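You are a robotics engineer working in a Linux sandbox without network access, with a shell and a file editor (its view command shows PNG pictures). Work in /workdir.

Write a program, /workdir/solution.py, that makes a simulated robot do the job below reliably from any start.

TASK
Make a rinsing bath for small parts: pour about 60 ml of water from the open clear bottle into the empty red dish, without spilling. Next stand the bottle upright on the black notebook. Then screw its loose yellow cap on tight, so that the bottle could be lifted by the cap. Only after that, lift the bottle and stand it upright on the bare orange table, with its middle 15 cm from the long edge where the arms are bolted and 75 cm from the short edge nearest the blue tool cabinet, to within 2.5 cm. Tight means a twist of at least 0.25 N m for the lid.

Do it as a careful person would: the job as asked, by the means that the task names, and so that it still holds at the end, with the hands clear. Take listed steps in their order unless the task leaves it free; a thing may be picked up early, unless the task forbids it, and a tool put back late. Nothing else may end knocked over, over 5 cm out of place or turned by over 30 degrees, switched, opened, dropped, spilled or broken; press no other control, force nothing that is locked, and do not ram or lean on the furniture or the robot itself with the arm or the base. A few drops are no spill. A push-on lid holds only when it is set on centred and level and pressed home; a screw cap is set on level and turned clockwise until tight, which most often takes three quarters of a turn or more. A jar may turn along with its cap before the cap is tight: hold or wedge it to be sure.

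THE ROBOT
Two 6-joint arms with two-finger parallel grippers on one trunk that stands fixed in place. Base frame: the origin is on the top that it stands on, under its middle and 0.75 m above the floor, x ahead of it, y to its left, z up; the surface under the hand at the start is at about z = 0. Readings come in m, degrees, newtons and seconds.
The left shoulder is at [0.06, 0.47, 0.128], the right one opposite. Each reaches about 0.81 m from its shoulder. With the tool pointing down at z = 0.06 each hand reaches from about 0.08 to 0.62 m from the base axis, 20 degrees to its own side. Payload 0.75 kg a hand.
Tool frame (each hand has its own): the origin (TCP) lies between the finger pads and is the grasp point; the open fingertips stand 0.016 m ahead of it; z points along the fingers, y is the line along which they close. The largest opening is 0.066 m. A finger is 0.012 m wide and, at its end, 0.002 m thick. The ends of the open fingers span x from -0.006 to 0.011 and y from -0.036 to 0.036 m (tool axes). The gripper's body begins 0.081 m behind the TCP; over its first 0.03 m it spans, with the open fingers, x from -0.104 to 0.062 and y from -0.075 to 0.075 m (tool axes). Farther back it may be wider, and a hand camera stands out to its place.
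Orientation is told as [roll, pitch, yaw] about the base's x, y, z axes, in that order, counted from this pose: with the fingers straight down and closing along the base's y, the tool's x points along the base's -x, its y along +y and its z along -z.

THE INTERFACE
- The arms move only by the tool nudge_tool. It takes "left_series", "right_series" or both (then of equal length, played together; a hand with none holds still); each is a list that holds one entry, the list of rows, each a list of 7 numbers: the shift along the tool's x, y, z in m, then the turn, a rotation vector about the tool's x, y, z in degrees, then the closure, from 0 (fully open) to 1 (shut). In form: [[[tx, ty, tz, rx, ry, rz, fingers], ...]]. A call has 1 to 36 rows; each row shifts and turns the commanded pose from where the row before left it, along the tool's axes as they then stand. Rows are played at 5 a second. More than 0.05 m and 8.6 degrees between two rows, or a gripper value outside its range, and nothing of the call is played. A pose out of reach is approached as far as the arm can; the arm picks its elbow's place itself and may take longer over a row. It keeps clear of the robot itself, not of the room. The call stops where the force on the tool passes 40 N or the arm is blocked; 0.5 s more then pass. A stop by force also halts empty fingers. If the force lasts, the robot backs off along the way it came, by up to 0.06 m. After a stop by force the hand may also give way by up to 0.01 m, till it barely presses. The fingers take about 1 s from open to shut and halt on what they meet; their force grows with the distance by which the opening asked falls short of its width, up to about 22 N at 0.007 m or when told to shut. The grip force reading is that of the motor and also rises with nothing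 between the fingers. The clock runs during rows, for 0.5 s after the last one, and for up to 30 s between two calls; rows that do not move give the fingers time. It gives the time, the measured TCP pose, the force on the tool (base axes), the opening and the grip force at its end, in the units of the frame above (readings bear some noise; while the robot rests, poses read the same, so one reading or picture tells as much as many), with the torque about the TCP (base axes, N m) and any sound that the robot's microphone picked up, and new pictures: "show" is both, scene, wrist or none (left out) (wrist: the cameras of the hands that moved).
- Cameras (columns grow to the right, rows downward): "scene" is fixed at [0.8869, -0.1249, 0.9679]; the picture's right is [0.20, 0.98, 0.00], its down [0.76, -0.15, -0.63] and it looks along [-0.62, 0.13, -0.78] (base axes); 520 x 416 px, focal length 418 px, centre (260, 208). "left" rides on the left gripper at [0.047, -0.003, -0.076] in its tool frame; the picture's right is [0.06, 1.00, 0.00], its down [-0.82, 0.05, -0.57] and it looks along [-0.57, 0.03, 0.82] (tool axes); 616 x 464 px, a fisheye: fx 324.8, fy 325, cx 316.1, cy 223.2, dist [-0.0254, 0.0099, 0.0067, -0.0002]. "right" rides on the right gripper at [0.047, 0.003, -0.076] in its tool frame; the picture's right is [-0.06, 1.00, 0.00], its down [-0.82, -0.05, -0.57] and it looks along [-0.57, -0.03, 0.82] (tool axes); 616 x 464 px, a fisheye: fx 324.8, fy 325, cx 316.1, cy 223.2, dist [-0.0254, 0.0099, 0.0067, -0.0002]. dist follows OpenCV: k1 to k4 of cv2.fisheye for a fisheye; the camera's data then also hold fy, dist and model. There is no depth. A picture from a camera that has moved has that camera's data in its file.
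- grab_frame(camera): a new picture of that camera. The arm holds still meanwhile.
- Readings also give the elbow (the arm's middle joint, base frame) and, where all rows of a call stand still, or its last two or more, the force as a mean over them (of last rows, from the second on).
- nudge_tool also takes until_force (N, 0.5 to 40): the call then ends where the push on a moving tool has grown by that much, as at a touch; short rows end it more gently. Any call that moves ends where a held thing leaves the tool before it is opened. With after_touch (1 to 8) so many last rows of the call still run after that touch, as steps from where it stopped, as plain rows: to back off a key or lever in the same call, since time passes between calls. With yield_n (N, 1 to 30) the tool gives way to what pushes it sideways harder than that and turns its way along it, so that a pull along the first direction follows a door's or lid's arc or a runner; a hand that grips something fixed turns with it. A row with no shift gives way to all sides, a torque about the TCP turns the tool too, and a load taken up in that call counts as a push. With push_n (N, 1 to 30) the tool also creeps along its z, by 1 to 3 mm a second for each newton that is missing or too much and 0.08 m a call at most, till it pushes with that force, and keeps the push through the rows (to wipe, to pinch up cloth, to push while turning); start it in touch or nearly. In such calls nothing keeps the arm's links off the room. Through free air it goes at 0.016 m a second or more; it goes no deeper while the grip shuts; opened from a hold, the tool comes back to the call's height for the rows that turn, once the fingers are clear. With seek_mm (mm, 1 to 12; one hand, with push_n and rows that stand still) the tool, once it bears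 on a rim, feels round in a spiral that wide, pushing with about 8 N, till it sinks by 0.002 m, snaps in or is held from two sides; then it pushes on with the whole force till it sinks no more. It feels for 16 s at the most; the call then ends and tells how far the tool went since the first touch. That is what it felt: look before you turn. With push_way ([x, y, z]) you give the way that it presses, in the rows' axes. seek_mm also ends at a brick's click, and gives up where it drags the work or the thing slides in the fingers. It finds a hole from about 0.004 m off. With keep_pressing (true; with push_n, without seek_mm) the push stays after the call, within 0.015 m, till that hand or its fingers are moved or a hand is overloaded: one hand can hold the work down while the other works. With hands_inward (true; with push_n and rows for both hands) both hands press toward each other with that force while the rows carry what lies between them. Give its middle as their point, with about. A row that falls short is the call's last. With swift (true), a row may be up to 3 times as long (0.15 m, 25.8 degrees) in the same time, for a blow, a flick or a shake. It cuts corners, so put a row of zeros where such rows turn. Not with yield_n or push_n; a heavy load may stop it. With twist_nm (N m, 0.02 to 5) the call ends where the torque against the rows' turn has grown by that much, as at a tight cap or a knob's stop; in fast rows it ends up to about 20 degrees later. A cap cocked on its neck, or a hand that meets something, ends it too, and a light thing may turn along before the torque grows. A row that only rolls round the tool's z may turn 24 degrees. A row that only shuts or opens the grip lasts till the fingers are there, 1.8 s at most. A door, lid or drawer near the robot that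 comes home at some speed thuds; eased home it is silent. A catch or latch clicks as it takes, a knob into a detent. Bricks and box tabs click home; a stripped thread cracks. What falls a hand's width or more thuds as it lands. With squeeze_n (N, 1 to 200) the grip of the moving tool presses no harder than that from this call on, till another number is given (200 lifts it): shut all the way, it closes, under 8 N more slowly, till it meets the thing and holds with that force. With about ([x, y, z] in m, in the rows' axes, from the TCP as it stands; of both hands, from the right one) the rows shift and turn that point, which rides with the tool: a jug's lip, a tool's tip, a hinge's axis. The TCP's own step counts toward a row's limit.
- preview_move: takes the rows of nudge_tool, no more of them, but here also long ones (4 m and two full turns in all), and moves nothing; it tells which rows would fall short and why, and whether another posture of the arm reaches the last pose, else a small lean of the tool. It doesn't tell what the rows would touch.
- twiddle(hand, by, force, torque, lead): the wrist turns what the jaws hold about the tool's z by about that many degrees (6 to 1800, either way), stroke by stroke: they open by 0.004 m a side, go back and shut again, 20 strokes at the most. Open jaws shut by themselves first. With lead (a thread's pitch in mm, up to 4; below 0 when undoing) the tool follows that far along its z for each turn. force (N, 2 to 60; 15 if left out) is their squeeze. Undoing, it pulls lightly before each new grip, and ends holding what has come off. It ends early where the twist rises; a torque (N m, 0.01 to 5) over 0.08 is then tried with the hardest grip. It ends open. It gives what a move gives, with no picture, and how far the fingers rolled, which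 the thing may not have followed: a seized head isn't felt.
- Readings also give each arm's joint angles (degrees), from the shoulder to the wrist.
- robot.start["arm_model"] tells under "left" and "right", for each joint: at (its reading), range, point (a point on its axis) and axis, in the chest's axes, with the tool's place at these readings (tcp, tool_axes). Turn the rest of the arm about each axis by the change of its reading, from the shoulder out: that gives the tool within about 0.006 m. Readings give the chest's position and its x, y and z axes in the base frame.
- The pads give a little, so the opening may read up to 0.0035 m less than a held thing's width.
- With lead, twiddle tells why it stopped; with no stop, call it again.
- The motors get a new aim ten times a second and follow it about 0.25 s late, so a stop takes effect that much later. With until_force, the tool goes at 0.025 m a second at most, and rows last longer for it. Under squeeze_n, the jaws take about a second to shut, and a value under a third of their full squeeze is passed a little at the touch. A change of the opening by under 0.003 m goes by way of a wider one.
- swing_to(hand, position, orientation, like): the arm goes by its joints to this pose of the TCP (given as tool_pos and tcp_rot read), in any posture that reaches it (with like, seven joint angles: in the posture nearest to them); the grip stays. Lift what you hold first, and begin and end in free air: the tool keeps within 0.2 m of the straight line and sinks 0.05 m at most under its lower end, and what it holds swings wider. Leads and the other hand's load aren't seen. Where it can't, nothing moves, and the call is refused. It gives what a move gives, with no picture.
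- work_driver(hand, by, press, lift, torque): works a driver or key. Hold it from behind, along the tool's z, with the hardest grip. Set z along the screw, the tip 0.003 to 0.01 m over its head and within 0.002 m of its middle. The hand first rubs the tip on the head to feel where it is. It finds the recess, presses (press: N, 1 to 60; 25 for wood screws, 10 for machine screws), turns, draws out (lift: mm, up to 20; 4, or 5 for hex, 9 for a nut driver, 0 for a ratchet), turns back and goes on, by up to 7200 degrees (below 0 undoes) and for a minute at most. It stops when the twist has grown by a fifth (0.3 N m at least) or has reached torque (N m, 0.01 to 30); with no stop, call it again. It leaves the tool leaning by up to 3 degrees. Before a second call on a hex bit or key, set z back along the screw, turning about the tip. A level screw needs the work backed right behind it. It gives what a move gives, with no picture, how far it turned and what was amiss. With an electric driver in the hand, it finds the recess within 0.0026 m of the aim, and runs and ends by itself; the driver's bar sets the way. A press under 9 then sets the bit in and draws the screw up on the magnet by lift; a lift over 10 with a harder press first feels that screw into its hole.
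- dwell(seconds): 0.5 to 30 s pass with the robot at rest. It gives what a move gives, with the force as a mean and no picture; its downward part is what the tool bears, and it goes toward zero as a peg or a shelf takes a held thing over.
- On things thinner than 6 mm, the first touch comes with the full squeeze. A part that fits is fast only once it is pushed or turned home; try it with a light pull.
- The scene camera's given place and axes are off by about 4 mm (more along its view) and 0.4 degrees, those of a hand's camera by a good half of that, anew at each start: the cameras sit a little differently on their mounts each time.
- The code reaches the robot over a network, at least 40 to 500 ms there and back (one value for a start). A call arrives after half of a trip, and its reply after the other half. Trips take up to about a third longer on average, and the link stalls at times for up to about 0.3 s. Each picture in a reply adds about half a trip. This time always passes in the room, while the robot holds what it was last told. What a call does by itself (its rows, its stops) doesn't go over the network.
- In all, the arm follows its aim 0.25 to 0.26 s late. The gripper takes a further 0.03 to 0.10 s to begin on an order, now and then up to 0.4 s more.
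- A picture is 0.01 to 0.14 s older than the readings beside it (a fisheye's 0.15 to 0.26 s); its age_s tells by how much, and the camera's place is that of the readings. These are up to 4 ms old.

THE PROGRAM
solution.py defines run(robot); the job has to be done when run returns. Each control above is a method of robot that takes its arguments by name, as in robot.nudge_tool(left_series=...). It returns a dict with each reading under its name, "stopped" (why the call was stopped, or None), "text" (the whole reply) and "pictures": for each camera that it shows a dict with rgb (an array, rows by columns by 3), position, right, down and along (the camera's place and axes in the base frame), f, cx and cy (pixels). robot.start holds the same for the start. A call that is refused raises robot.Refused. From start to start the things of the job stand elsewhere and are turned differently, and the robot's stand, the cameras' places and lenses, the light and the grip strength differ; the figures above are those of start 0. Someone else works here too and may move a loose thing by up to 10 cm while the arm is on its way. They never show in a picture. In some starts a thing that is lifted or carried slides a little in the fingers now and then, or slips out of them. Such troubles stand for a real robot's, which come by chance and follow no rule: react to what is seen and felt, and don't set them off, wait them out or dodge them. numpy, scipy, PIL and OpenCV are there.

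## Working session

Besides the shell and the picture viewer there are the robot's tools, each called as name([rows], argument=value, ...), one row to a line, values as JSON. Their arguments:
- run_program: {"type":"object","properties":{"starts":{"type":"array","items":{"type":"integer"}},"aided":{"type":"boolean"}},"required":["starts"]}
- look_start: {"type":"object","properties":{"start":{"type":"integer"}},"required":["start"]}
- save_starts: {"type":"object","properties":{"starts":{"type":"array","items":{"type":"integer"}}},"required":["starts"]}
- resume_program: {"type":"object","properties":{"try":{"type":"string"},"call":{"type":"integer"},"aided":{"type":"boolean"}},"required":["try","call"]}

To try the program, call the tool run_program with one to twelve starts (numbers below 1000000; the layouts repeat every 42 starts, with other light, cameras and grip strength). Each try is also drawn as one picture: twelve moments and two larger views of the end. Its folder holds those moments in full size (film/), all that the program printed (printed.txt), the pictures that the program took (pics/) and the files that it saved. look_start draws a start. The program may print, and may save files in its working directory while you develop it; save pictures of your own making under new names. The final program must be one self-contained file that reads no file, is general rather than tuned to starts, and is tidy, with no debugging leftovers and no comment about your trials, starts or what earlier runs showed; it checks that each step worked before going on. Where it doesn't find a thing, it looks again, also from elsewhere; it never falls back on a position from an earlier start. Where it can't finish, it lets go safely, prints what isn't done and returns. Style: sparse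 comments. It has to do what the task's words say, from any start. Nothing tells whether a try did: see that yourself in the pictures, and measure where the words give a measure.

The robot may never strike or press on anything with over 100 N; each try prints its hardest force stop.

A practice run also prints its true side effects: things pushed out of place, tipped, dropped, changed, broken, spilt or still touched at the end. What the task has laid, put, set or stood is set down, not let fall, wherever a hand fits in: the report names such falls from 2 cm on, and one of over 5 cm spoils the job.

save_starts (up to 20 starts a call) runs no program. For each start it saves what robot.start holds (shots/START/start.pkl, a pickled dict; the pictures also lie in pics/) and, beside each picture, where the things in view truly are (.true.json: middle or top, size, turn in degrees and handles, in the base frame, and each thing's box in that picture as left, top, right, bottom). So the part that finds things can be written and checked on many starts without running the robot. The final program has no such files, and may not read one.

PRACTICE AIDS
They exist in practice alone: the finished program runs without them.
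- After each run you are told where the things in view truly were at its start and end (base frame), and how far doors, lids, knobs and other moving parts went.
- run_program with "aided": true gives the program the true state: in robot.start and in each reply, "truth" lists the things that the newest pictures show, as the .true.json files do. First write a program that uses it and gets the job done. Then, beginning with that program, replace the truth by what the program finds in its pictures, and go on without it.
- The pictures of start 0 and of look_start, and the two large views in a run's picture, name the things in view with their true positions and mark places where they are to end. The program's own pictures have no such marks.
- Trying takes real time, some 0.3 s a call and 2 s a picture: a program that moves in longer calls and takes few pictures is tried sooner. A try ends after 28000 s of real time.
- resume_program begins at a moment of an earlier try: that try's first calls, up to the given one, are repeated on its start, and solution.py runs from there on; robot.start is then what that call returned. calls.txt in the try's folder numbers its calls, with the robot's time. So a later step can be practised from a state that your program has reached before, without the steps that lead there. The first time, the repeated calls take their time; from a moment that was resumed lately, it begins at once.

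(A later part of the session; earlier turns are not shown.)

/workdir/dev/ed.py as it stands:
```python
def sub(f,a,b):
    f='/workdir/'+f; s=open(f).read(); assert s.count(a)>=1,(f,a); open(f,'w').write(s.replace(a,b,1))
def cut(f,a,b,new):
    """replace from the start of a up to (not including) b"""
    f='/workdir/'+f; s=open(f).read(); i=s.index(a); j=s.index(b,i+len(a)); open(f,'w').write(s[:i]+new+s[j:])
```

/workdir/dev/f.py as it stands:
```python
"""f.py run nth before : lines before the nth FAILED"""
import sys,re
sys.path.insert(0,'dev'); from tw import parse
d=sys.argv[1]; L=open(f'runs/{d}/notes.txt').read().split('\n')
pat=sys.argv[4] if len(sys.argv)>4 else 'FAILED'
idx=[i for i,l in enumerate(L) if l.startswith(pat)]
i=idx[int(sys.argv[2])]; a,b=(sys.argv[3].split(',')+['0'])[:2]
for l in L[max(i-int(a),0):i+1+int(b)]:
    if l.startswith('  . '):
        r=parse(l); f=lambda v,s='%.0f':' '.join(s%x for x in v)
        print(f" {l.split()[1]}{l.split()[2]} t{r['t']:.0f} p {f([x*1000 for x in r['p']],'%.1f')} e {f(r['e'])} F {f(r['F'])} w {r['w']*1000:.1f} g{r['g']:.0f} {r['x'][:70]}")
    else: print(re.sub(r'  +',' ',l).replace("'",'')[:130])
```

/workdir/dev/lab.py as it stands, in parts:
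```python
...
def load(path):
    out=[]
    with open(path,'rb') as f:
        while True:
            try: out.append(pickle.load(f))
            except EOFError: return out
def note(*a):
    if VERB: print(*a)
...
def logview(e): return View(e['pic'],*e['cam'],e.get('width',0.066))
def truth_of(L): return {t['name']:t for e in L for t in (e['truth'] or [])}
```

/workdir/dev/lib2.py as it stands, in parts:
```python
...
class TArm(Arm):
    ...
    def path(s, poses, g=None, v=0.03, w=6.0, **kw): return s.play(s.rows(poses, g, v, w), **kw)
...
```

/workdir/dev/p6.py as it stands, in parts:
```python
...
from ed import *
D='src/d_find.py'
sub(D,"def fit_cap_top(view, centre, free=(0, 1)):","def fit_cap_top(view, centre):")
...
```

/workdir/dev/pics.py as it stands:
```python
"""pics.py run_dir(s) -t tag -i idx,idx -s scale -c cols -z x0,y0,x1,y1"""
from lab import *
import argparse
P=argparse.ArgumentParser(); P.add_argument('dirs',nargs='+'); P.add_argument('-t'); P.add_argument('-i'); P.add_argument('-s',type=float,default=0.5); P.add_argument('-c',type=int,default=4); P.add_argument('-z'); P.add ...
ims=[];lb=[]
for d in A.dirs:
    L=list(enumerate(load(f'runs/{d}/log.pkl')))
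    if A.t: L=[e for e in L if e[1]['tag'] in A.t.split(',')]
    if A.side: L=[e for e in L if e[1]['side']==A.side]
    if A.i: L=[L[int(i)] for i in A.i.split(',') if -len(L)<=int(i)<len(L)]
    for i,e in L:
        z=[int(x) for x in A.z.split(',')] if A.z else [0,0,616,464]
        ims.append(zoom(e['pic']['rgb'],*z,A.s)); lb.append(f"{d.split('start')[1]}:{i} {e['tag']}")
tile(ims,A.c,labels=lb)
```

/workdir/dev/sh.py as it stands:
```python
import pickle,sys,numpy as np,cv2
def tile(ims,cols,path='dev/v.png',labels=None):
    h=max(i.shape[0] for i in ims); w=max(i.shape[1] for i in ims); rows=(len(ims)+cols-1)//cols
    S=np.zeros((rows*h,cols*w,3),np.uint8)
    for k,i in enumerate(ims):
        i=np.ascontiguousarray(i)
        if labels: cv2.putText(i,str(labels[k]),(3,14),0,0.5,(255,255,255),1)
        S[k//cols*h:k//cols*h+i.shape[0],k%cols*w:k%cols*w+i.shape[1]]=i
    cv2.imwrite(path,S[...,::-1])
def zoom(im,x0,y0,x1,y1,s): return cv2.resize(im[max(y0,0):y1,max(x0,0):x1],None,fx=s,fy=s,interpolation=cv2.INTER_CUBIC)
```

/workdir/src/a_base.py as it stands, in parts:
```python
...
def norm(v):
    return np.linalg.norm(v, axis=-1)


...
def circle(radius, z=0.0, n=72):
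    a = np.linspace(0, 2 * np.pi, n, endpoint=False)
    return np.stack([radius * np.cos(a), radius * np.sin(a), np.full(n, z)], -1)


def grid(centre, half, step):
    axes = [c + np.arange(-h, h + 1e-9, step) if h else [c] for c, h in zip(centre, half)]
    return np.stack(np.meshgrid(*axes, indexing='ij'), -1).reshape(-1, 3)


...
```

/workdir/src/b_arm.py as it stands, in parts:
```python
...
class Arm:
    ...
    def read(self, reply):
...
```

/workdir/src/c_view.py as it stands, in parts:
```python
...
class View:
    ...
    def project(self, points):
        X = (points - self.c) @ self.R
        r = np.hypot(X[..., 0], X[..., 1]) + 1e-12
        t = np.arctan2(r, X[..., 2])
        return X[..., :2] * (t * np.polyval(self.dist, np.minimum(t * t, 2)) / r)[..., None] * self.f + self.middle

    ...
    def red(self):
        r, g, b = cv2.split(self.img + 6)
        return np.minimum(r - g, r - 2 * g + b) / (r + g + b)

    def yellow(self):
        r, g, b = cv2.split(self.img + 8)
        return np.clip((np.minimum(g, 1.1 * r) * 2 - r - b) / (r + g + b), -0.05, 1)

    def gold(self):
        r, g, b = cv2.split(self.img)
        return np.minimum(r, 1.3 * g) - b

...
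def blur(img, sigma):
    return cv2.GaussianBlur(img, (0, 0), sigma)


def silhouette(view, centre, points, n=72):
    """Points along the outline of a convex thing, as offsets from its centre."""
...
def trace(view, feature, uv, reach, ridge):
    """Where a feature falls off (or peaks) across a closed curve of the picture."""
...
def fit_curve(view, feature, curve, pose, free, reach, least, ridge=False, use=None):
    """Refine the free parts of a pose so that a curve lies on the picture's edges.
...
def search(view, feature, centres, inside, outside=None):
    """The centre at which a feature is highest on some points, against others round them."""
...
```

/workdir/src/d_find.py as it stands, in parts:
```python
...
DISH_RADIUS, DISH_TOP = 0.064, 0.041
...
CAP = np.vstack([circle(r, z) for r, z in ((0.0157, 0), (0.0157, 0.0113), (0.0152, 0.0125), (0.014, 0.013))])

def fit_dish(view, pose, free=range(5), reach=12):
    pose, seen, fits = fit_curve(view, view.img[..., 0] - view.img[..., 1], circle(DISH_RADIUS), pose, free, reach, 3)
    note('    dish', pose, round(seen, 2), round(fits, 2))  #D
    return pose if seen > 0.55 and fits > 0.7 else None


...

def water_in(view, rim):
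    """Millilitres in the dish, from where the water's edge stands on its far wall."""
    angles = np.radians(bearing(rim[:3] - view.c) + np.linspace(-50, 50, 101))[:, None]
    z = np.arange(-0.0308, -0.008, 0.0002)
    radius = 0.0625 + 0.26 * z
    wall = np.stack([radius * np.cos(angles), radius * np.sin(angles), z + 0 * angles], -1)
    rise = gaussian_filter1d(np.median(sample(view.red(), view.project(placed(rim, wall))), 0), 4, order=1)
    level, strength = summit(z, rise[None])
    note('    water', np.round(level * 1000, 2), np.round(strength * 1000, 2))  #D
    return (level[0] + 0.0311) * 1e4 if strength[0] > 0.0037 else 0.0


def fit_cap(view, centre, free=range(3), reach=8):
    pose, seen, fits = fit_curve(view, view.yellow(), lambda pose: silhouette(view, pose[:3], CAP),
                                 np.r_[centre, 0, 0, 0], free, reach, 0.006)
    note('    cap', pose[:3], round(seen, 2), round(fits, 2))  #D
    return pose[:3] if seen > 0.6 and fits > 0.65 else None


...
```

View /workdir/dev/v.png

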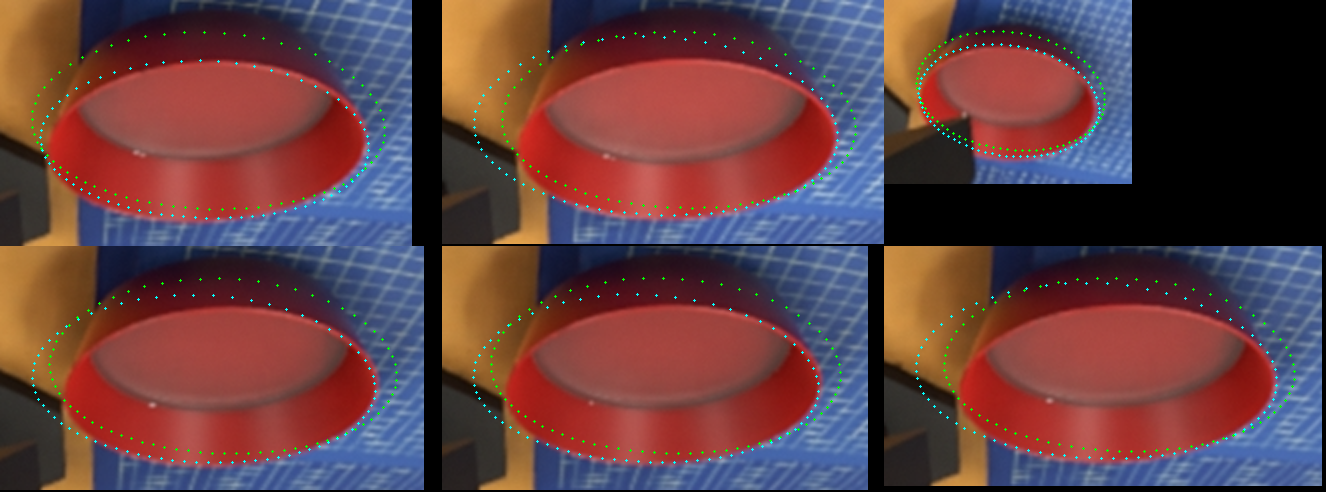

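```bash
cd /workdir; cp -r src dev/src_v3; cat > /tmp/e.py <<'E'
import sys; sys.path.insert(0,'/workdir/dev')
from ed import *
cut('src/d_find.py',"def fit_dish(","def water_in(",'''def fit_dish(view, *poses, reach=12):
    """The dish's rim, refined from the best of some guesses."""
    redness = view.img[..., 0] - view.img[..., 1]
    pose, seen, fits = max((fit_curve(view, redness, circle(DISH_RADIUS), pose, range(5), reach, 3) for pose in poses),
                           key=lambda fit: fit[2])
    note('    dish', pose, round(seen, 2), round(fits, 2))  #D
    return pose if seen > 0.55 and fits > 0.7 else None


def find_dish(view, near, half, rise=0.0):
    """Pose of the dish's rim."""
    centres = grid(near, [half, half, rise], 0.006)
    inside = np.vstack([circle(0.055, n=16), circle(0.03, n=6)])
    centre, score = search(view, blur(np.clip(view.red(), 0, 0.3), 2), centres, inside, circle(0.078, 0.004, 16))
    note('    dish search', centre, round(score, 2))  #D
    if score < 0.1:
        return None
    redness = blur(view.img[..., 0] - view.img[..., 1], 1.5)
    inside, outside = circle(DISH_RADIUS - 0.003, n=24), circle(DISH_RADIUS + 0.004, n=24)
    guesses = [search(view, redness, grid(view.c + (centre - view.c) * far, [0.03, 0.03, 0], 0.003), inside, outside)[0]
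               for far in (1.0, 1.05, 1.1, 1.15, 0.95)]
    return fit_dish(view, *(np.r_[guess, 0, 0, 0] for guess in guesses), reach=8)


''')
E
python /tmp/e.py; cat > dev/a7.py <<'E'
from lab import *
import lab,multiprocessing as mp
old={}; exec(''.join(open(f).read() for f in sorted(glob.glob('/workdir/dev/src_v3/*.py'))),old); old['note']=lambda *a:None
def job(d):
    L=load(d+'/log.pkl'); T=truth_of(L).get('red parts dish'); out=[]
    if not T or 'cam' not in L[0]: return out
    near=np.r_[T['centre'][:2],DISH_TOP]
    for i,e in enumerate(L):
        if e['tag'] in ('pour','sight') and e['side']=='left' or e['tag'] in ('survey','locate dish'):
            v=logview(e); rise=0.03*(e['tag']=='pour'); t=time.time()
            a=find_dish(v,near,0.06,rise); t=time.time()-t; b=old['find_dish'](v,near,0.06,rise)
            if (a is None)!=(b is None) or a is not None and norm(a[:3]-b[:3])>0.002: out.append((d,i,e['tag'],None if a is None else (a[:3]-near).round(3),None if b is None else (b[:3]-near).round(3),round(t,2)))
            else: out.append(a is None)
    return out
with mp.Pool(8) as p: R=sum(p.map(job,sorted(glob.glob('runs/03[0-3]*')+glob.glob('runs/02[57]*'))),[])
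print(len(R),sum(r is True for r in R))
for r in R:
    if type(r) is tuple: print(*r)
E
nproc; python dev/a7.py
```

```text
2
350 42
runs/033_start8 28 pour [-0.002 -0.003  0.001] None 0.06
runs/033_start8 45 pour [-0.003 -0.003  0.001] None 0.06
runs/033_start8 47 pour [-0.002 -0.003  0.002] None 0.06
runs/033_start8 77 pour [-0.002 -0.003  0.002] None 0.06
runs/033_start8 79 pour [-0.002 -0.003  0.002] None 0.06
```

```bash
cd /workdir; python dev/f.py 033_start11 0 14,0 | cut -c1-150;python dev/f.py 033_start11 1 8,0 | cut -c1-150; python dev/f.py 033_start12 0 14,0 | cut -c1-150; python dev/pics.py 033_start11 033_start12 -t "seat cap" -s 0.7 -c 4 -i=1,2,3,4 -z 80,0,540,330
```

```text
SEE CAP [ 1.7 0.8 21. ]
 pic 48 right (bottle, [0.436, -0.252, 0.125], -52.0, 0) (lid, [0.437, -0.249, 0.295], 138.0, 1)
 ring search [ 0.4446 -0.2514 0.2225] 0.053
 ring [ 0.4439 -0.2521 0.2225] 0.6 1.0
 3r t304 p 448.8 -250.0 276.4 e -5 -2 12 F 21 12 13 w 30.5 g33 
 1r t305 p 448.6 -250.1 276.2 e -5 -2 12 F 21 11 12 w 30.5 g34 
 pic 49 right (bottle, [0.436, -0.252, 0.125], -52.0, 0) (lid, [0.439, -0.248, 0.26], 138.0, 2)
 ring [ 0.444 -0.2516 0.2235] 0.42 1.0
 16r t310 p 448.8 -251.2 276.7 e -5 -1 12 F 14 9 7 w 30.5 g33 
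 pic 50 right (bottle, [0.436, -0.252, 0.125], -52.0, 0) (lid, [0.44, -0.251, 0.261], -103.0, 2)
 ring [ 0.444 -0.2532 0.2231] 0.49 1.0
 16r t314 p 448.5 -251.7 276.9 e -5 -0 12 F 15 9 6 w 30.5 g33 
 pic 51 right (bottle, [0.436, -0.252, 0.125], -52.0, 0) (lid, [0.441, -0.25, 0.261], 17.0, 1)
 ring [ 0.4439 -0.2521 0.2225] 0.0 0.0
FAILED a thing under the hand went out of sight
 pic 67 right (bottle, [0.436, -0.252, 0.125], -52.0, 0) (lid, [0.442, -0.249, 0.261], 137.0, 2)
 ring [ 0.4438 -0.2517 0.2246] 0.51 0.97
 16r t419 p 451.5 -252.3 278.6 e -8 0 11 F 15 8 7 w 30.5 g33 
 pic 68 right (bottle, [0.436, -0.252, 0.125], -52.0, 0) (lid, [0.442, -0.252, 0.261], -103.0, 2)
 ring [ 0.4437 -0.2531 0.2232] 0.51 0.97
 16r t423 p 450.4 -252.3 279.3 e -6 0 10 F 14 7 7 w 30.5 g34 
 pic 69 right (bottle, [0.436, -0.252, 0.125], -52.0, 0) (lid, [0.443, -0.251, 0.262], 17.0, 1)
 ring [ 0.444 -0.2519 0.2225] 0.0 0.0
FAILED a thing under the hand went out of sight
SEE CAP [ 0.3 0.5 20.2]
 pic 51 right (bottle, [0.466, -0.309, 0.125], 159.0, 0) (lid, [0.466, -0.309, 0.298], 126.0, 1)
 ring search [ 0.4509 -0.301 0.2225] 0.071
 ring [ 0.4511 -0.3018 0.2225] 0.68 1.0
 3r t310 p 458.8 -300.0 275.7 e -8 -2 12 F 23 11 13 w 30.5 g24 
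 1r t311 p 458.7 -300.1 275.5 e -8 -2 12 F 23 10 12 w 30.5 g24 
 pic 52 right (bottle, [0.466, -0.309, 0.125], 159.0, 0) (lid, [0.473, -0.306, 0.26], 126.0, 3)
 ring [ 0.4508 -0.3018 0.2222] 0.53 0.95
 15r t314 p 457.6 -301.5 277.4 e -6 -0 10 F 3 2 -2 w 30.5 g24 
 pic 53 right (bottle, [0.466, -0.309, 0.125], 159.0, 0) (lid, [0.472, -0.307, 0.263], -115.0, 2)
 ring [ 0.451 -0.3037 0.2216] 0.57 1.0
 16r t319 p 458.3 -301.2 276.3 e -7 -1 11 F 6 2 -2 w 30.5 g24 
 pic 54 right (bottle, [0.466, -0.309, 0.125], 159.0, 0) (lid, [0.472, -0.307, 0.261], 5.0, 2)
 ring [ 0.4511 -0.3018 0.2225] 0.0 0.0
FAILED a thing under the hand went out of sight
```

View /workdir/dev/v.png

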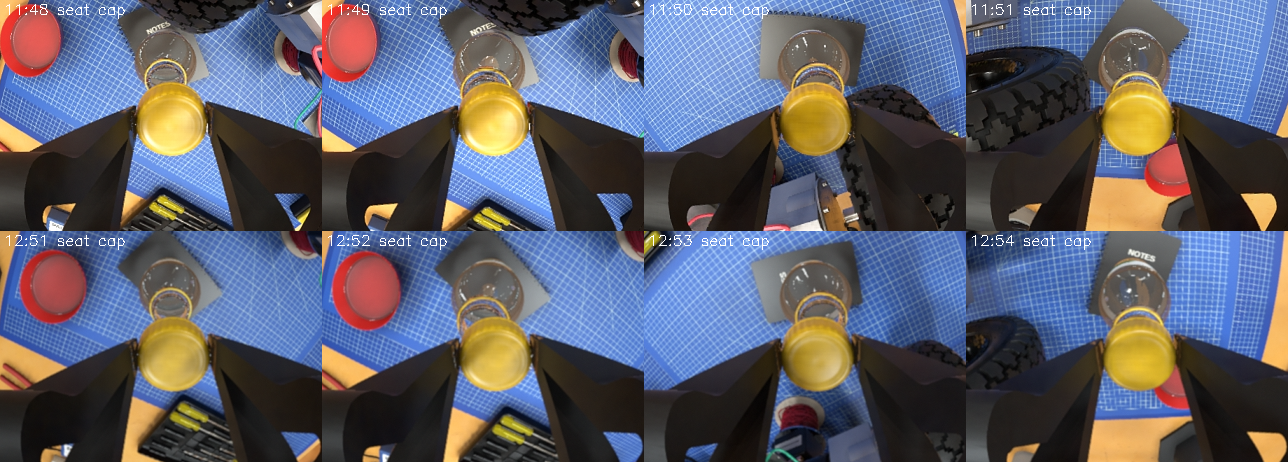

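```bash
cd /workdir; python dev/f.py 033_start12 1 42,40 | cut -c1-150 | grep -v "^ cap \["
```

```text
 3r t438 p 462.5 -304.4 276.4 e -4 2 2 F 13 6 10 w 30.5 g24 
 3r t439 p 461.2 -302.3 262.4 e -3 0 9 F 23 9 11 w 30.5 g24 
 3r t440 p 459.1 -302.0 265.1 e -1 -0 0 F 23 9 11 w 30.5 g24 
 1r t441 p 458.7 -302.2 265.0 e -0 -0 0 F 23 9 10 w 30.5 g25 
 pic 75 right (bottle, [0.466, -0.309, 0.125], 159.0, 0) (lid, [0.472, -0.308, 0.248], 9.0, 10)
 ring [ 0.4508 -0.3029 0.2208] 0.25 1.0
 1r t442 p 458.2 -302.3 265.0 e 0 0 0 F 23 8 12 w 30.5 g24 
 1r t443 p 457.1 -302.0 265.0 e 1 -0 0 F 12 4 2 w 30.5 g24 
FEEL 0 [-0. 0.1 15.8] -0.1
 1r t444 p 456.9 -301.9 265.1 e 1 -0 -1 F 18 8 8 w 30.5 g24 
FEEL 0 [-0.3 0.6 15.9] 0.8
 1r t445 p 456.5 -302.1 262.6 e 2 -0 0 F 20 9 11 w 30.5 g24 
FEEL 0 [-0.6 -0.4 13.5] -0.4
 1r t446 p 456.7 -301.7 261.1 e 2 -0 1 F 20 9 10 w 30.5 g24 
FEEL 0 [-0.5 0.8 11.9] -0.8
 1r t447 p 456.5 -301.4 260.9 e 2 -1 0 F 21 10 11 w 30.5 g24 
FEEL 0 [-0.7 0.4 11.8] -0.1
 1r t448 p 456.8 -301.7 259.2 e 2 -0 1 F 17 7 8 w 30.5 g23 
FEEL 0 [-0.4 0.8 10. ] -0.7
 1r t449 p 456.8 -302.0 259.3 e 2 -0 -0 F 17 8 7 w 30.5 g23 
FEEL 0 [-0.3 -0.2 10.1] 0.2
 1r t450 p 457.3 -302.0 257.1 e 1 -0 1 F 22 10 11 w 30.5 g24 
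FEEL 0 [0.1 0.5 7.9] -0.8
 1r t450 p 457.2 -302.1 255.9 e 1 -0 1 F 21 9 11 w 30.5 g24 
 1r t451 p 456.3 -302.6 254.1 e 2 0 1 F 22 9 10 w 30.5 g24 
 1r t452 p 456.3 -302.7 253.9 e 2 0 -0 F 20 10 11 w 30.5 g24 
 1r t453 p 456.0 -302.9 253.6 e 2 1 -2 F 20 9 12 w 30.5 g24 
 1r t454 p 455.9 -303.0 253.5 e 2 1 -3 F 15 7 7 w 30.5 g24 
HEIGHT [-1.1 -0.3 4.3]
== screw
 pic 76 right (bottle, [0.466, -0.309, 0.125], 159.0, 0) (lid, [0.469, -0.309, 0.237], 5.0, 10)
SEE CAP [-6.3 0.5 28.1]
 2r t456 p 454.8 -303.5 251.4 e 4 1 -1 F 4 2 9 w 30.5 g24 
 36r t463 p 454.3 -303.4 251.3 e 4 1 -1 F -1 0 7 w 30.5 g24 
 26r t469 p 454.6 -303.2 251.4 e 4 1 -1 F -7 -3 -1 w 30.5 g24 
 pic 77 right (bottle, [0.469, -0.315, 0.126], 87.0, 2) (lid, [0.468, -0.31, 0.235], 59.0, 13)
SEE CAP [ 0.4 1.4 18.8]
HEIGHT [ 3.9 -0.4 11.6] -7.2 0.05
 36r t477 p 455.4 -304.6 251.0 e 3 2 -0 F -6 -2 1 w 30.5 g24 
 29r t484 p 454.6 -302.9 251.3 e 4 1 -1 F -8 -3 -1 w 30.5 g24 
FAILED the cap does not run down its thread
 pic 78 right (bottle, [0.463, -0.307, 0.126], 177.0, 2) (lid, [0.467, -0.309, 0.235], 20.0, 13)
== recover
 1r t485 p 454.0 -303.3 251.3 e 4 1 -1 F -11 -3 -4 w 30.5 g24 
 5r t487 p 453.8 -303.7 296.7 e 4 2 3 F -21 -8 -16 w 30.5 g24 
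 23r t492 p 71.2 -295.9 161.8 e 0 2 8 F -0 11 5 w 30.5 g24 
 15r t496 p 73.9 -296.9 30.9 e -2 3 2 F 2 2 9 w 30.5 g24 
 1r t497 p 73.8 -297.5 29.9 e -2 4 2 F 2 1 9 w 30.5 g24 
 1r t498 p 73.8 -297.6 28.3 e -2 4 3 F 3 1 9 w 30.5 g24 
 1r t499 p 73.8 -297.5 27.2 e -2 4 3 F 2 -0 8 w 30.5 g24 
 1r t500 p 73.9 -297.5 26.9 e -2 4 2 F 1 2 14 w 30.5 g24 
 1r t500 p 74.0 -296.9 26.7 e -3 3 2 F 1 -0 14 w 30.5 g24 
 1r t501 p 74.0 -296.4 26.3 e -3 3 1 F 1 -2 15 w 30.4 g24 
 1r t502 p 73.8 -295.6 25.6 e -2 2 0 F 1 0 17 w 30.4 g24 
 1r t503 p 74.0 -294.4 24.4 e -3 1 1 F -1 2 17 w 30.3 g24 
 1r t504 p 73.9 -294.2 23.6 e -2 1 1 F 0 1 16 w 30.3 g24 
 1r t505 p 73.9 -294.1 23.3 e -2 1 -0 F 0 2 16 w 30.6 g24 
 1r t506 p 74.0 -293.7 22.8 e -3 0 -1 F -3 3 17 w 30.5 g24 
 1r t507 p 73.9 -293.1 22.1 e -2 -0 -1 F -1 2 22 w 30.5 g24 
 1r t508 p 73.9 -293.1 21.8 e -2 -0 -2 F -0 1 25 w 30.5 g24 
 1r t509 p 73.7 -297.7 17.3 e -2 4 3 F -1 1 8 w 65.7 g0 
 4r t510 p 73.7 -304.2 38.5 e -2 11 12 F -2 1 -12 w 65.7 g0 
 10r t513 p 70.6 -297.5 288.7 e 1 4 11 F 2 -8 -11 w 65.7 g0 
== locate notebook
 12r t516 p 328.0 -358.4 324.1 e 10 3 6 F -10 -3 -10 w 65.7 g0 
 pic 79 right (bottle, [0.46, -0.305, 0.125], 177.0, 0) (lid, [0.088, -0.292, 0.007], -88.0, 0)
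 book search [ 0.4629 -0.3041 0.019 ] 72 0.24
 book [ 0.4642 -0.3049 0.019 0. 0. 71.135 ] 1.0 0.64
== locate bottle
 4r t518 p 334.6 -353.6 319.9 e 2 1 10 F 9 2 9 w 65.7 g0 
 pic 80 right (bottle, [0.46, -0.305, 0.125], 177.0, 0) (lid, [0.088, -0.292, 0.007], -88.0, 0)
 ring search [ 0.4476 -0.299 0.2208] 0.073
 ring [ 0.4486 -0.2991 0.2208] 0.6 0.84
on book [ 0.0004 0.0167 -0.0017]
on book [ 0.0004 0.0167 -0.0017]
== locate cap
 1r t520 p 333.9 -353.9 320.5 e 3 0 10 F 9 4 9 w 65.7 g0 
 pic 81 right (bottle, [0.46, -0.305, 0.125], 177.0, 0) (lid, [0.088, -0.292, 0.007], -88.0, 0)
 cap search [ 0.4655 -0.4644 0.2324] 0.09
 cap top [ 0.4619 -0.4659 0.2324] 0.58 0.43
 9r t522 p 266.1 -412.1 325.8 e 6 -1 4 F -11 -2 -12 w 65.7 g0 
```

```bash
cd /workdir; awk '/^== take cap/{on=1} /^== screw/{on=0} on' runs/033_start12/notes.txt | grep -E "pic|SEE|==|TIP|in hand|FAILED|pinpoint" | sed -E "s/\('bottle'[^)]*\)//; s/ +/ /g" | cut -c1-110 | tail -42; python dev/pics.py 033_start12 -s 1.5 -c 5 -i=66,67,68,69,70,71,74,75,76,77 -z 220,60,400,260
```

```text
 pic 52 right ('lid', [0.473, -0.306, 0.26], 126.0, 3)
 pic 53 right ('lid', [0.472, -0.307, 0.263], -115.0, 2)
 pic 54 right ('lid', [0.472, -0.307, 0.261], 5.0, 2)
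FAILED a thing under the hand went out of sight
 pic 55 right ('lid', [0.472, -0.307, 0.261], 5.0, 2)
== recover
== locate notebook
 pic 56 right ('lid', [0.085, -0.295, 0.007], -87.0, 0)
== locate bottle
 pic 57 right ('lid', [0.085, -0.295, 0.007], -87.0, 0)
== locate cap
 pic 58 right ('lid', [0.085, -0.295, 0.007], -87.0, 0)
== take cap
 pic 59 right ('lid', [0.085, -0.295, 0.007], -87.0, 0)
 pic 60 right ('lid', [0.085, -0.295, 0.007], -87.0, 0)
 pic 61 right ('lid', [0.085, -0.295, 0.007], -87.0, 0)
 pic 62 right ('lid', [0.085, -0.295, 0.007], -87.0, 0)
pinpoint [ 0.0715 -0.293 -0.0014 -0.0002 0.0001] [0.0001]
 pic 63 right ('lid', [0.085, -0.295, 0.007], -87.0, 0)
cap in hand [0.0014 0.0004 0.0272]
 pic 64 right ('lid', [0.085, -0.295, 0.007], -87.0, 0)
cap in hand [-0.0002 0.0001 0.0249]
TIP 0.01568313168114008
 pic 65 right ('lid', [0.085, -0.295, 0.007], -87.0, 0)
cap in hand [-0.008 -0.0009 0.0175]
 pic 66 right ('lid', [0.085, -0.295, 0.007], -87.0, 0)
cap in hand [0. 0.0007 0.0207]
 pic 67 right ('lid', [0.085, -0.295, 0.007], -87.0, 0)
SEE CAP [ 0. 0.6 20.7]
 pic 68 right ('lid', [0.085, -0.296, 0.033], -87.0, 1)
SEE CAP [-0.3 0.6 21.2]
== seat cap
 pic 69 right ('lid', [0.467, -0.312, 0.295], 128.0, 9)
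SEE CAP [-5.8 0.6 27.2]
 pic 70 right ('lid', [0.467, -0.312, 0.295], 128.0, 9)
 pic 71 right ('lid', [0.472, -0.312, 0.272], 128.0, 9)
 pic 72 right ('lid', [0.472, -0.308, 0.271], -112.0, 9)
 pic 73 right ('lid', [0.469, -0.31, 0.271], 8.0, 11)
pinpoint [ 0.4516 -0.303 0.2208 -0.0001 -0. ] [0.0003]
 pic 74 right ('lid', [0.469, -0.31, 0.271], 8.0, 11)
SEE CAP [-6.3 0.4 28.4]
 pic 75 right ('lid', [0.472, -0.308, 0.248], 9.0, 10)
```

View /workdir/dev/v.png

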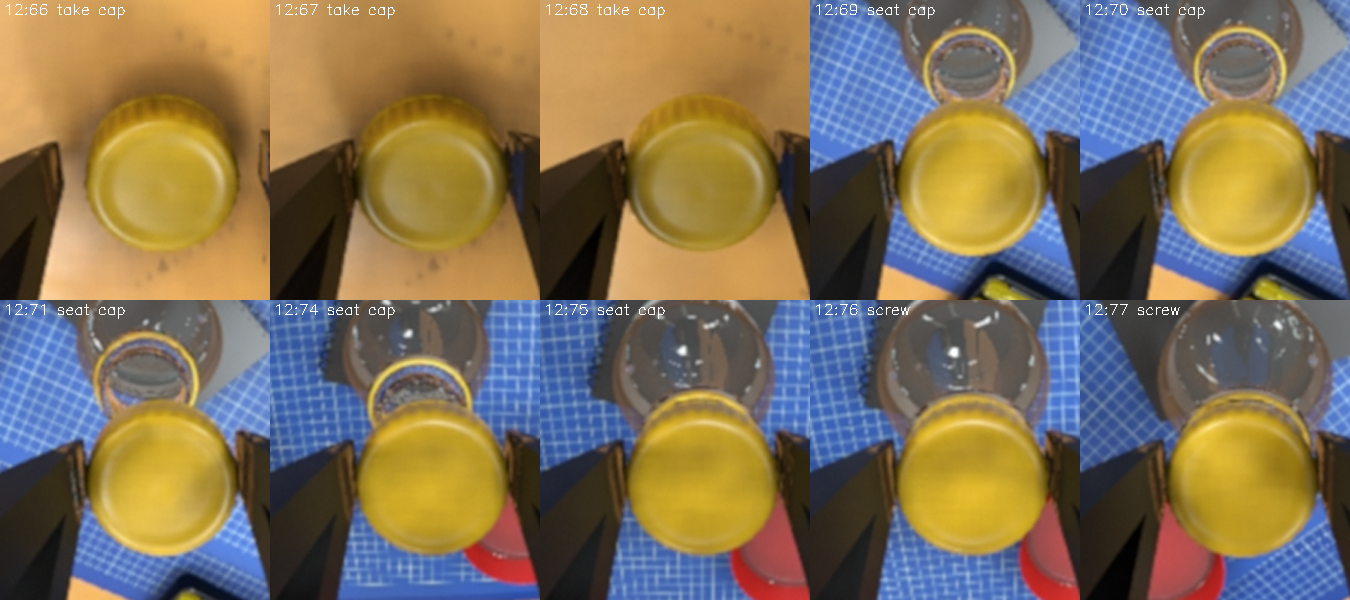

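```bash
cd /workdir; cat > dev/a8.py <<'E'
from lab import *
for d in sys.argv[1:]:
    L=load(f'runs/{d}/log.pkl'); print(d); last=np.array([0,0,0.021])
    for i,e in enumerate(L):
        if e['side']=='right' and 0.027<e['width']<0.034 and e['truth']:
            T={t['name']:t for t in e['truth']}.get('lid')
            if not T: continue
            v=logview(e); f=fit_cap(v,e['p']+e['R']@last,reach=14)
            h=None if f is None else (f-e['p'])@e['R']
            if h is not None: last=h
            print(i,e['tag'],'t%.0f'%e['t'],'q6 %.0f'%e['q'][5],'true-p',((np.array(T['centre'])-e['p'])*1000).round(0),'tilt',T.get('tilt'),'fit',None if h is None else (h*1000).round(1),'w',e['width'])
E
python dev/a8.py 033_start12 030_start13
```

```text
033_start12
48 take cap t297 q6 -1 true-p [ 13.  -2. -12.] tilt 0 fit [ 0.7  0.5 19.6] w 0.0301
49 take cap t299 q6 -1 true-p [ 13.  -2. -12.] tilt 0 fit [ 0.5  0.4 20.1] w 0.0304
50 seat cap t308 q6 79 true-p [ 15.  -5. -14.] tilt 1 fit [ 0.3  0.5 20.2] w 0.0305
51 seat cap t308 q6 79 true-p [ 15.  -5. -15.] tilt 1 fit [ 0.3  0.5 20.2] w 0.0305
52 seat cap t311 q6 79 true-p [ 15.  -5. -15.] tilt 3 fit [ 0.3  0.6 20.4] w 0.0305
53 seat cap t314 q6 -41 true-p [ 14.  -6. -14.] tilt 2 fit [ 0.2  0.7 20.2] w 0.0305
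54 seat cap t319 q6 -161 true-p [ 15.  -6. -15.] tilt 2 fit [ 0.4  0.3 20.4] w 0.0305
55 seat cap t319 q6 -161 true-p [ 15.  -6. -16.] tilt 2 fit [ 0.4  0.3 20.4] w 0.0305
67 take cap t413 q6 -1 true-p [ 13.  -2. -13.] tilt 0 fit [ 0.1  0.6 20.7] w 0.0306
68 take cap t415 q6 -1 true-p [ 14.  -2. -14.] tilt 1 fit [-0.3  0.6 21.2] w 0.0306
69 seat cap t424 q6 79 true-p [ 16.  -6. -17.] tilt 9 fit [-5.8  0.6 27.2] w 0.0305
70 seat cap t424 q6 79 true-p [ 16.  -6. -17.] tilt 9 fit [-1.9  1.1 21.9] w 0.0305
71 seat cap t426 q6 79 true-p [ 15.  -7. -17.] tilt 9 fit [-6.   0.6 27.6] w 0.0305
72 seat cap t431 q6 -41 true-p [ 14.  -4. -17.] tilt 9 fit [-6.1  0.7 27.5] w 0.0305
73 seat cap t435 q6 -161 true-p [ 13.  -6. -17.] tilt 11 fit [-6.2  0.4 28.4] w 0.0305
74 seat cap t435 q6 -161 true-p [ 13.  -6. -17.] tilt 11 fit [-6.3  0.4 28.4] w 0.0305
75 seat cap t441 q6 -162 true-p [ 14.  -6. -17.] tilt 10 fit [-6.3  0.5 28.1] w 0.0305
76 screw t454 q6 -157 true-p [ 14.  -6. -16.] tilt 10 fit [-6.3  0.5 28.1] w 0.0305
77 screw t469 q6 149 true-p [ 14.  -7. -16.] tilt 13 fit [ 0.4  1.4 18.8] w 0.0305
78 screw t484 q6 -173 true-p [ 13.  -6. -16.] tilt 13 fit None w 0.0305
030_start13
45 take cap t288 q6 2 true-p [15. -1. -9.] tilt 0 fit [ 0.9  0.1 15.8] w 0.0302
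46 take cap t290 q6 2 true-p [ 14.  -2. -10.] tilt 1 fit [ 0.5 -0.  16.5] w 0.0302
47 take cap t293 q6 2 true-p [ 14.  -4. -13.] tilt 2 fit [ 0.1 -0.  20. ] w 0.0302
48 seat cap t299 q6 83 true-p [ 13.  -7. -13.] tilt 2 fit [ 0.   0.1 20.3] w 0.0302
49 seat cap t299 q6 83 true-p [ 13.  -7. -13.] tilt 2 fit [ 0.1  0.1 20. ] w 0.0302
50 seat cap t299 q6 83 true-p [ 13.  -7. -13.] tilt 2 fit [ 0.1  0.1 20.1] w 0.0302
59 take cap t359 q6 2 true-p [ 15.  -0. -10.] tilt 0 fit [-0.1 -0.1 16.6] w 0.0303
60 take cap t361 q6 2 true-p [ 15.  -1. -10.] tilt 2 fit [-0.5 -0.1 17.1] w 0.0303
61 take cap t364 q6 2 true-p [ 14.  -3. -14.] tilt 1 fit [-0.6 -0.1 21.1] w 0.0303
62 seat cap t370 q6 82 true-p [ 13.  -7. -16.] tilt 0 fit [-0.5 -0.2 24.2] w 0.0304
63 seat cap t370 q6 82 true-p [ 13.  -7. -16.] tilt 0 fit [-0.5 -0.2 24.1] w 0.0304
```

```bash
cd /workdir; cat > dev/a9.py <<'E'
from lab import *
L=load('runs/033_start12/log.pkl'); ims=[]
for i in (51,69,74,77):
    e=L[i]; v=logview(e); c=e['p']+e['R']@np.array([-0.0003,0.0006,0.0212]); f=fit_cap(v,c,reach=14)
    f=c if f is None else f
    pts=f+silhouette(v,f,CAP); uv=v.project(pts)
    found,normal,strength,seen=trace(v,v.yellow(),uv,4,False)
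    x0,y0=230,85; s=3
    for k in range(2):
        im=zoom(v.img.astype(np.uint8) if k==0 else np.uint8(np.clip(v.yellow()*500+30,0,255))[...,None].repeat(3,2),x0,y0,x0+150,y0+160,s)
        for p,q,ok in zip(uv,found,seen):
            cv2.circle(im,tuple(np.int32((p-[x0,y0]+0.5)*s)),1,(0,255,0) if ok else (255,0,0),-1)
        ims.append(im)
tile(ims[0::2]+ims[1::2],4)
E
python dev/a9.py
```

```text
(no output)
```

View /workdir/dev/v.png

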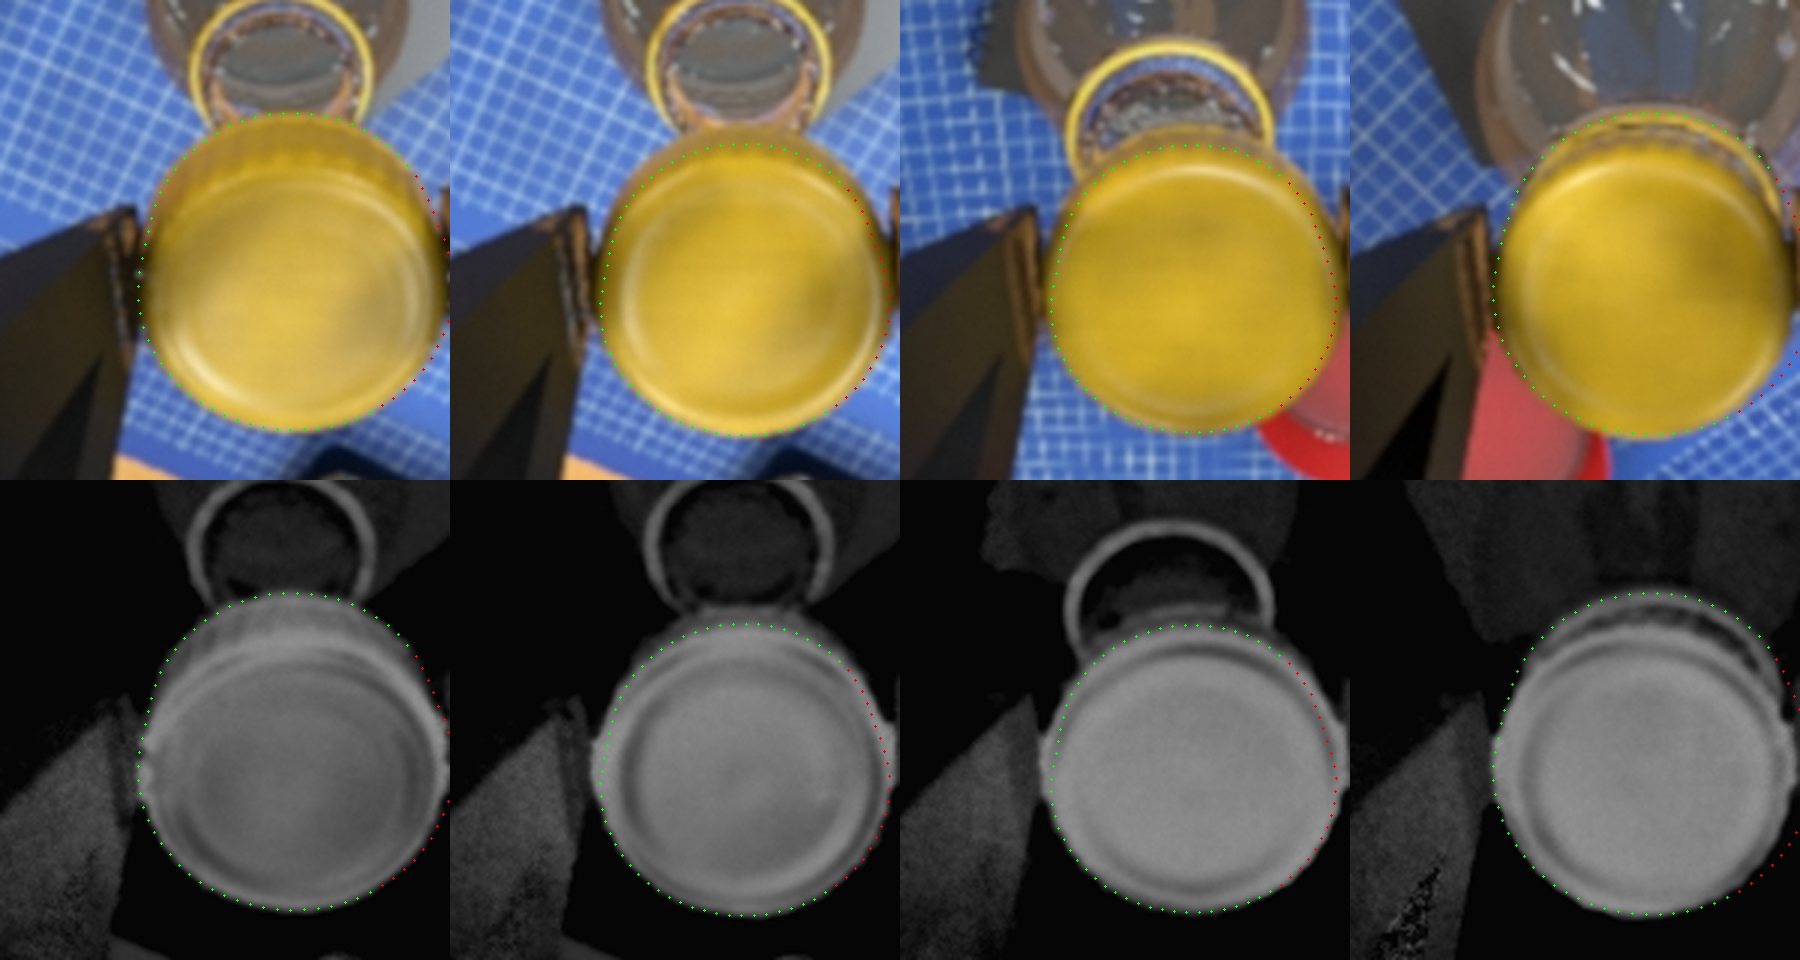

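```bash
cd /workdir; cat > dev/a10.py <<'E'
from lab import *
import os
if not os.path.exists('dev/held.pkl'):
    S=[]
    for d in sorted(glob.glob('runs/02[2-9]*')+glob.glob('runs/03[0-3]*')):
        try: L=load(d+'/log.pkl')
        except Exception: continue
        for i,e in enumerate(L):
            if e['side']=='right' and 0.027<e.get('width',1)<0.034 and e['truth'] and e['tag'] in ('take cap','seat cap','screw'):
                e['lid']={t['name']:t for t in e['truth']}.get('lid'); e['id']=(d[5:],i); e['truth']=None
                if e['lid']: S.append(e)
    pickle.dump(S,open('dev/held.pkl','wb'))
S=pickle.load(open('dev/held.pkl','rb')); print(len(S),sorted({e['id'][0] for e in S}))
pick=[]
for d,t,k in (('033_start12','take cap',0),('033_start12','seat cap',1),('033_start12','seat cap',11),('033_start9','seat cap',1),('033_start3','screw',1),('033_start11','seat cap',1),('033_start10','screw',0),('030_start13','seat cap',4)):
    pick.append([e for e in S if e['id'][0]==d and e['tag']==t][k])
rows=[[],[],[]]
for e in pick:
    v=logview(e); g=lambda a:np.uint8(np.clip(a,0,255))[...,None].repeat(3,2)
    for r,im in zip(rows,(v.img.astype(np.uint8),g(v.gold()*1.3+20),g(v.yellow()*500+30))): r.append(zoom(im,240,85,385,245,1.5))
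tile(sum(rows,[]),8)
E
python dev/a10.py
```

```text
231 ['024_start1', '024_start7', '025_start7', '027_start0', '027_start13', '027_start5', '027_start7', '030_start0', '030_start13', '030_start3', '030_start6', '033_start10', '033_start11', '033_start12', '033_start3', '033_start9']
```

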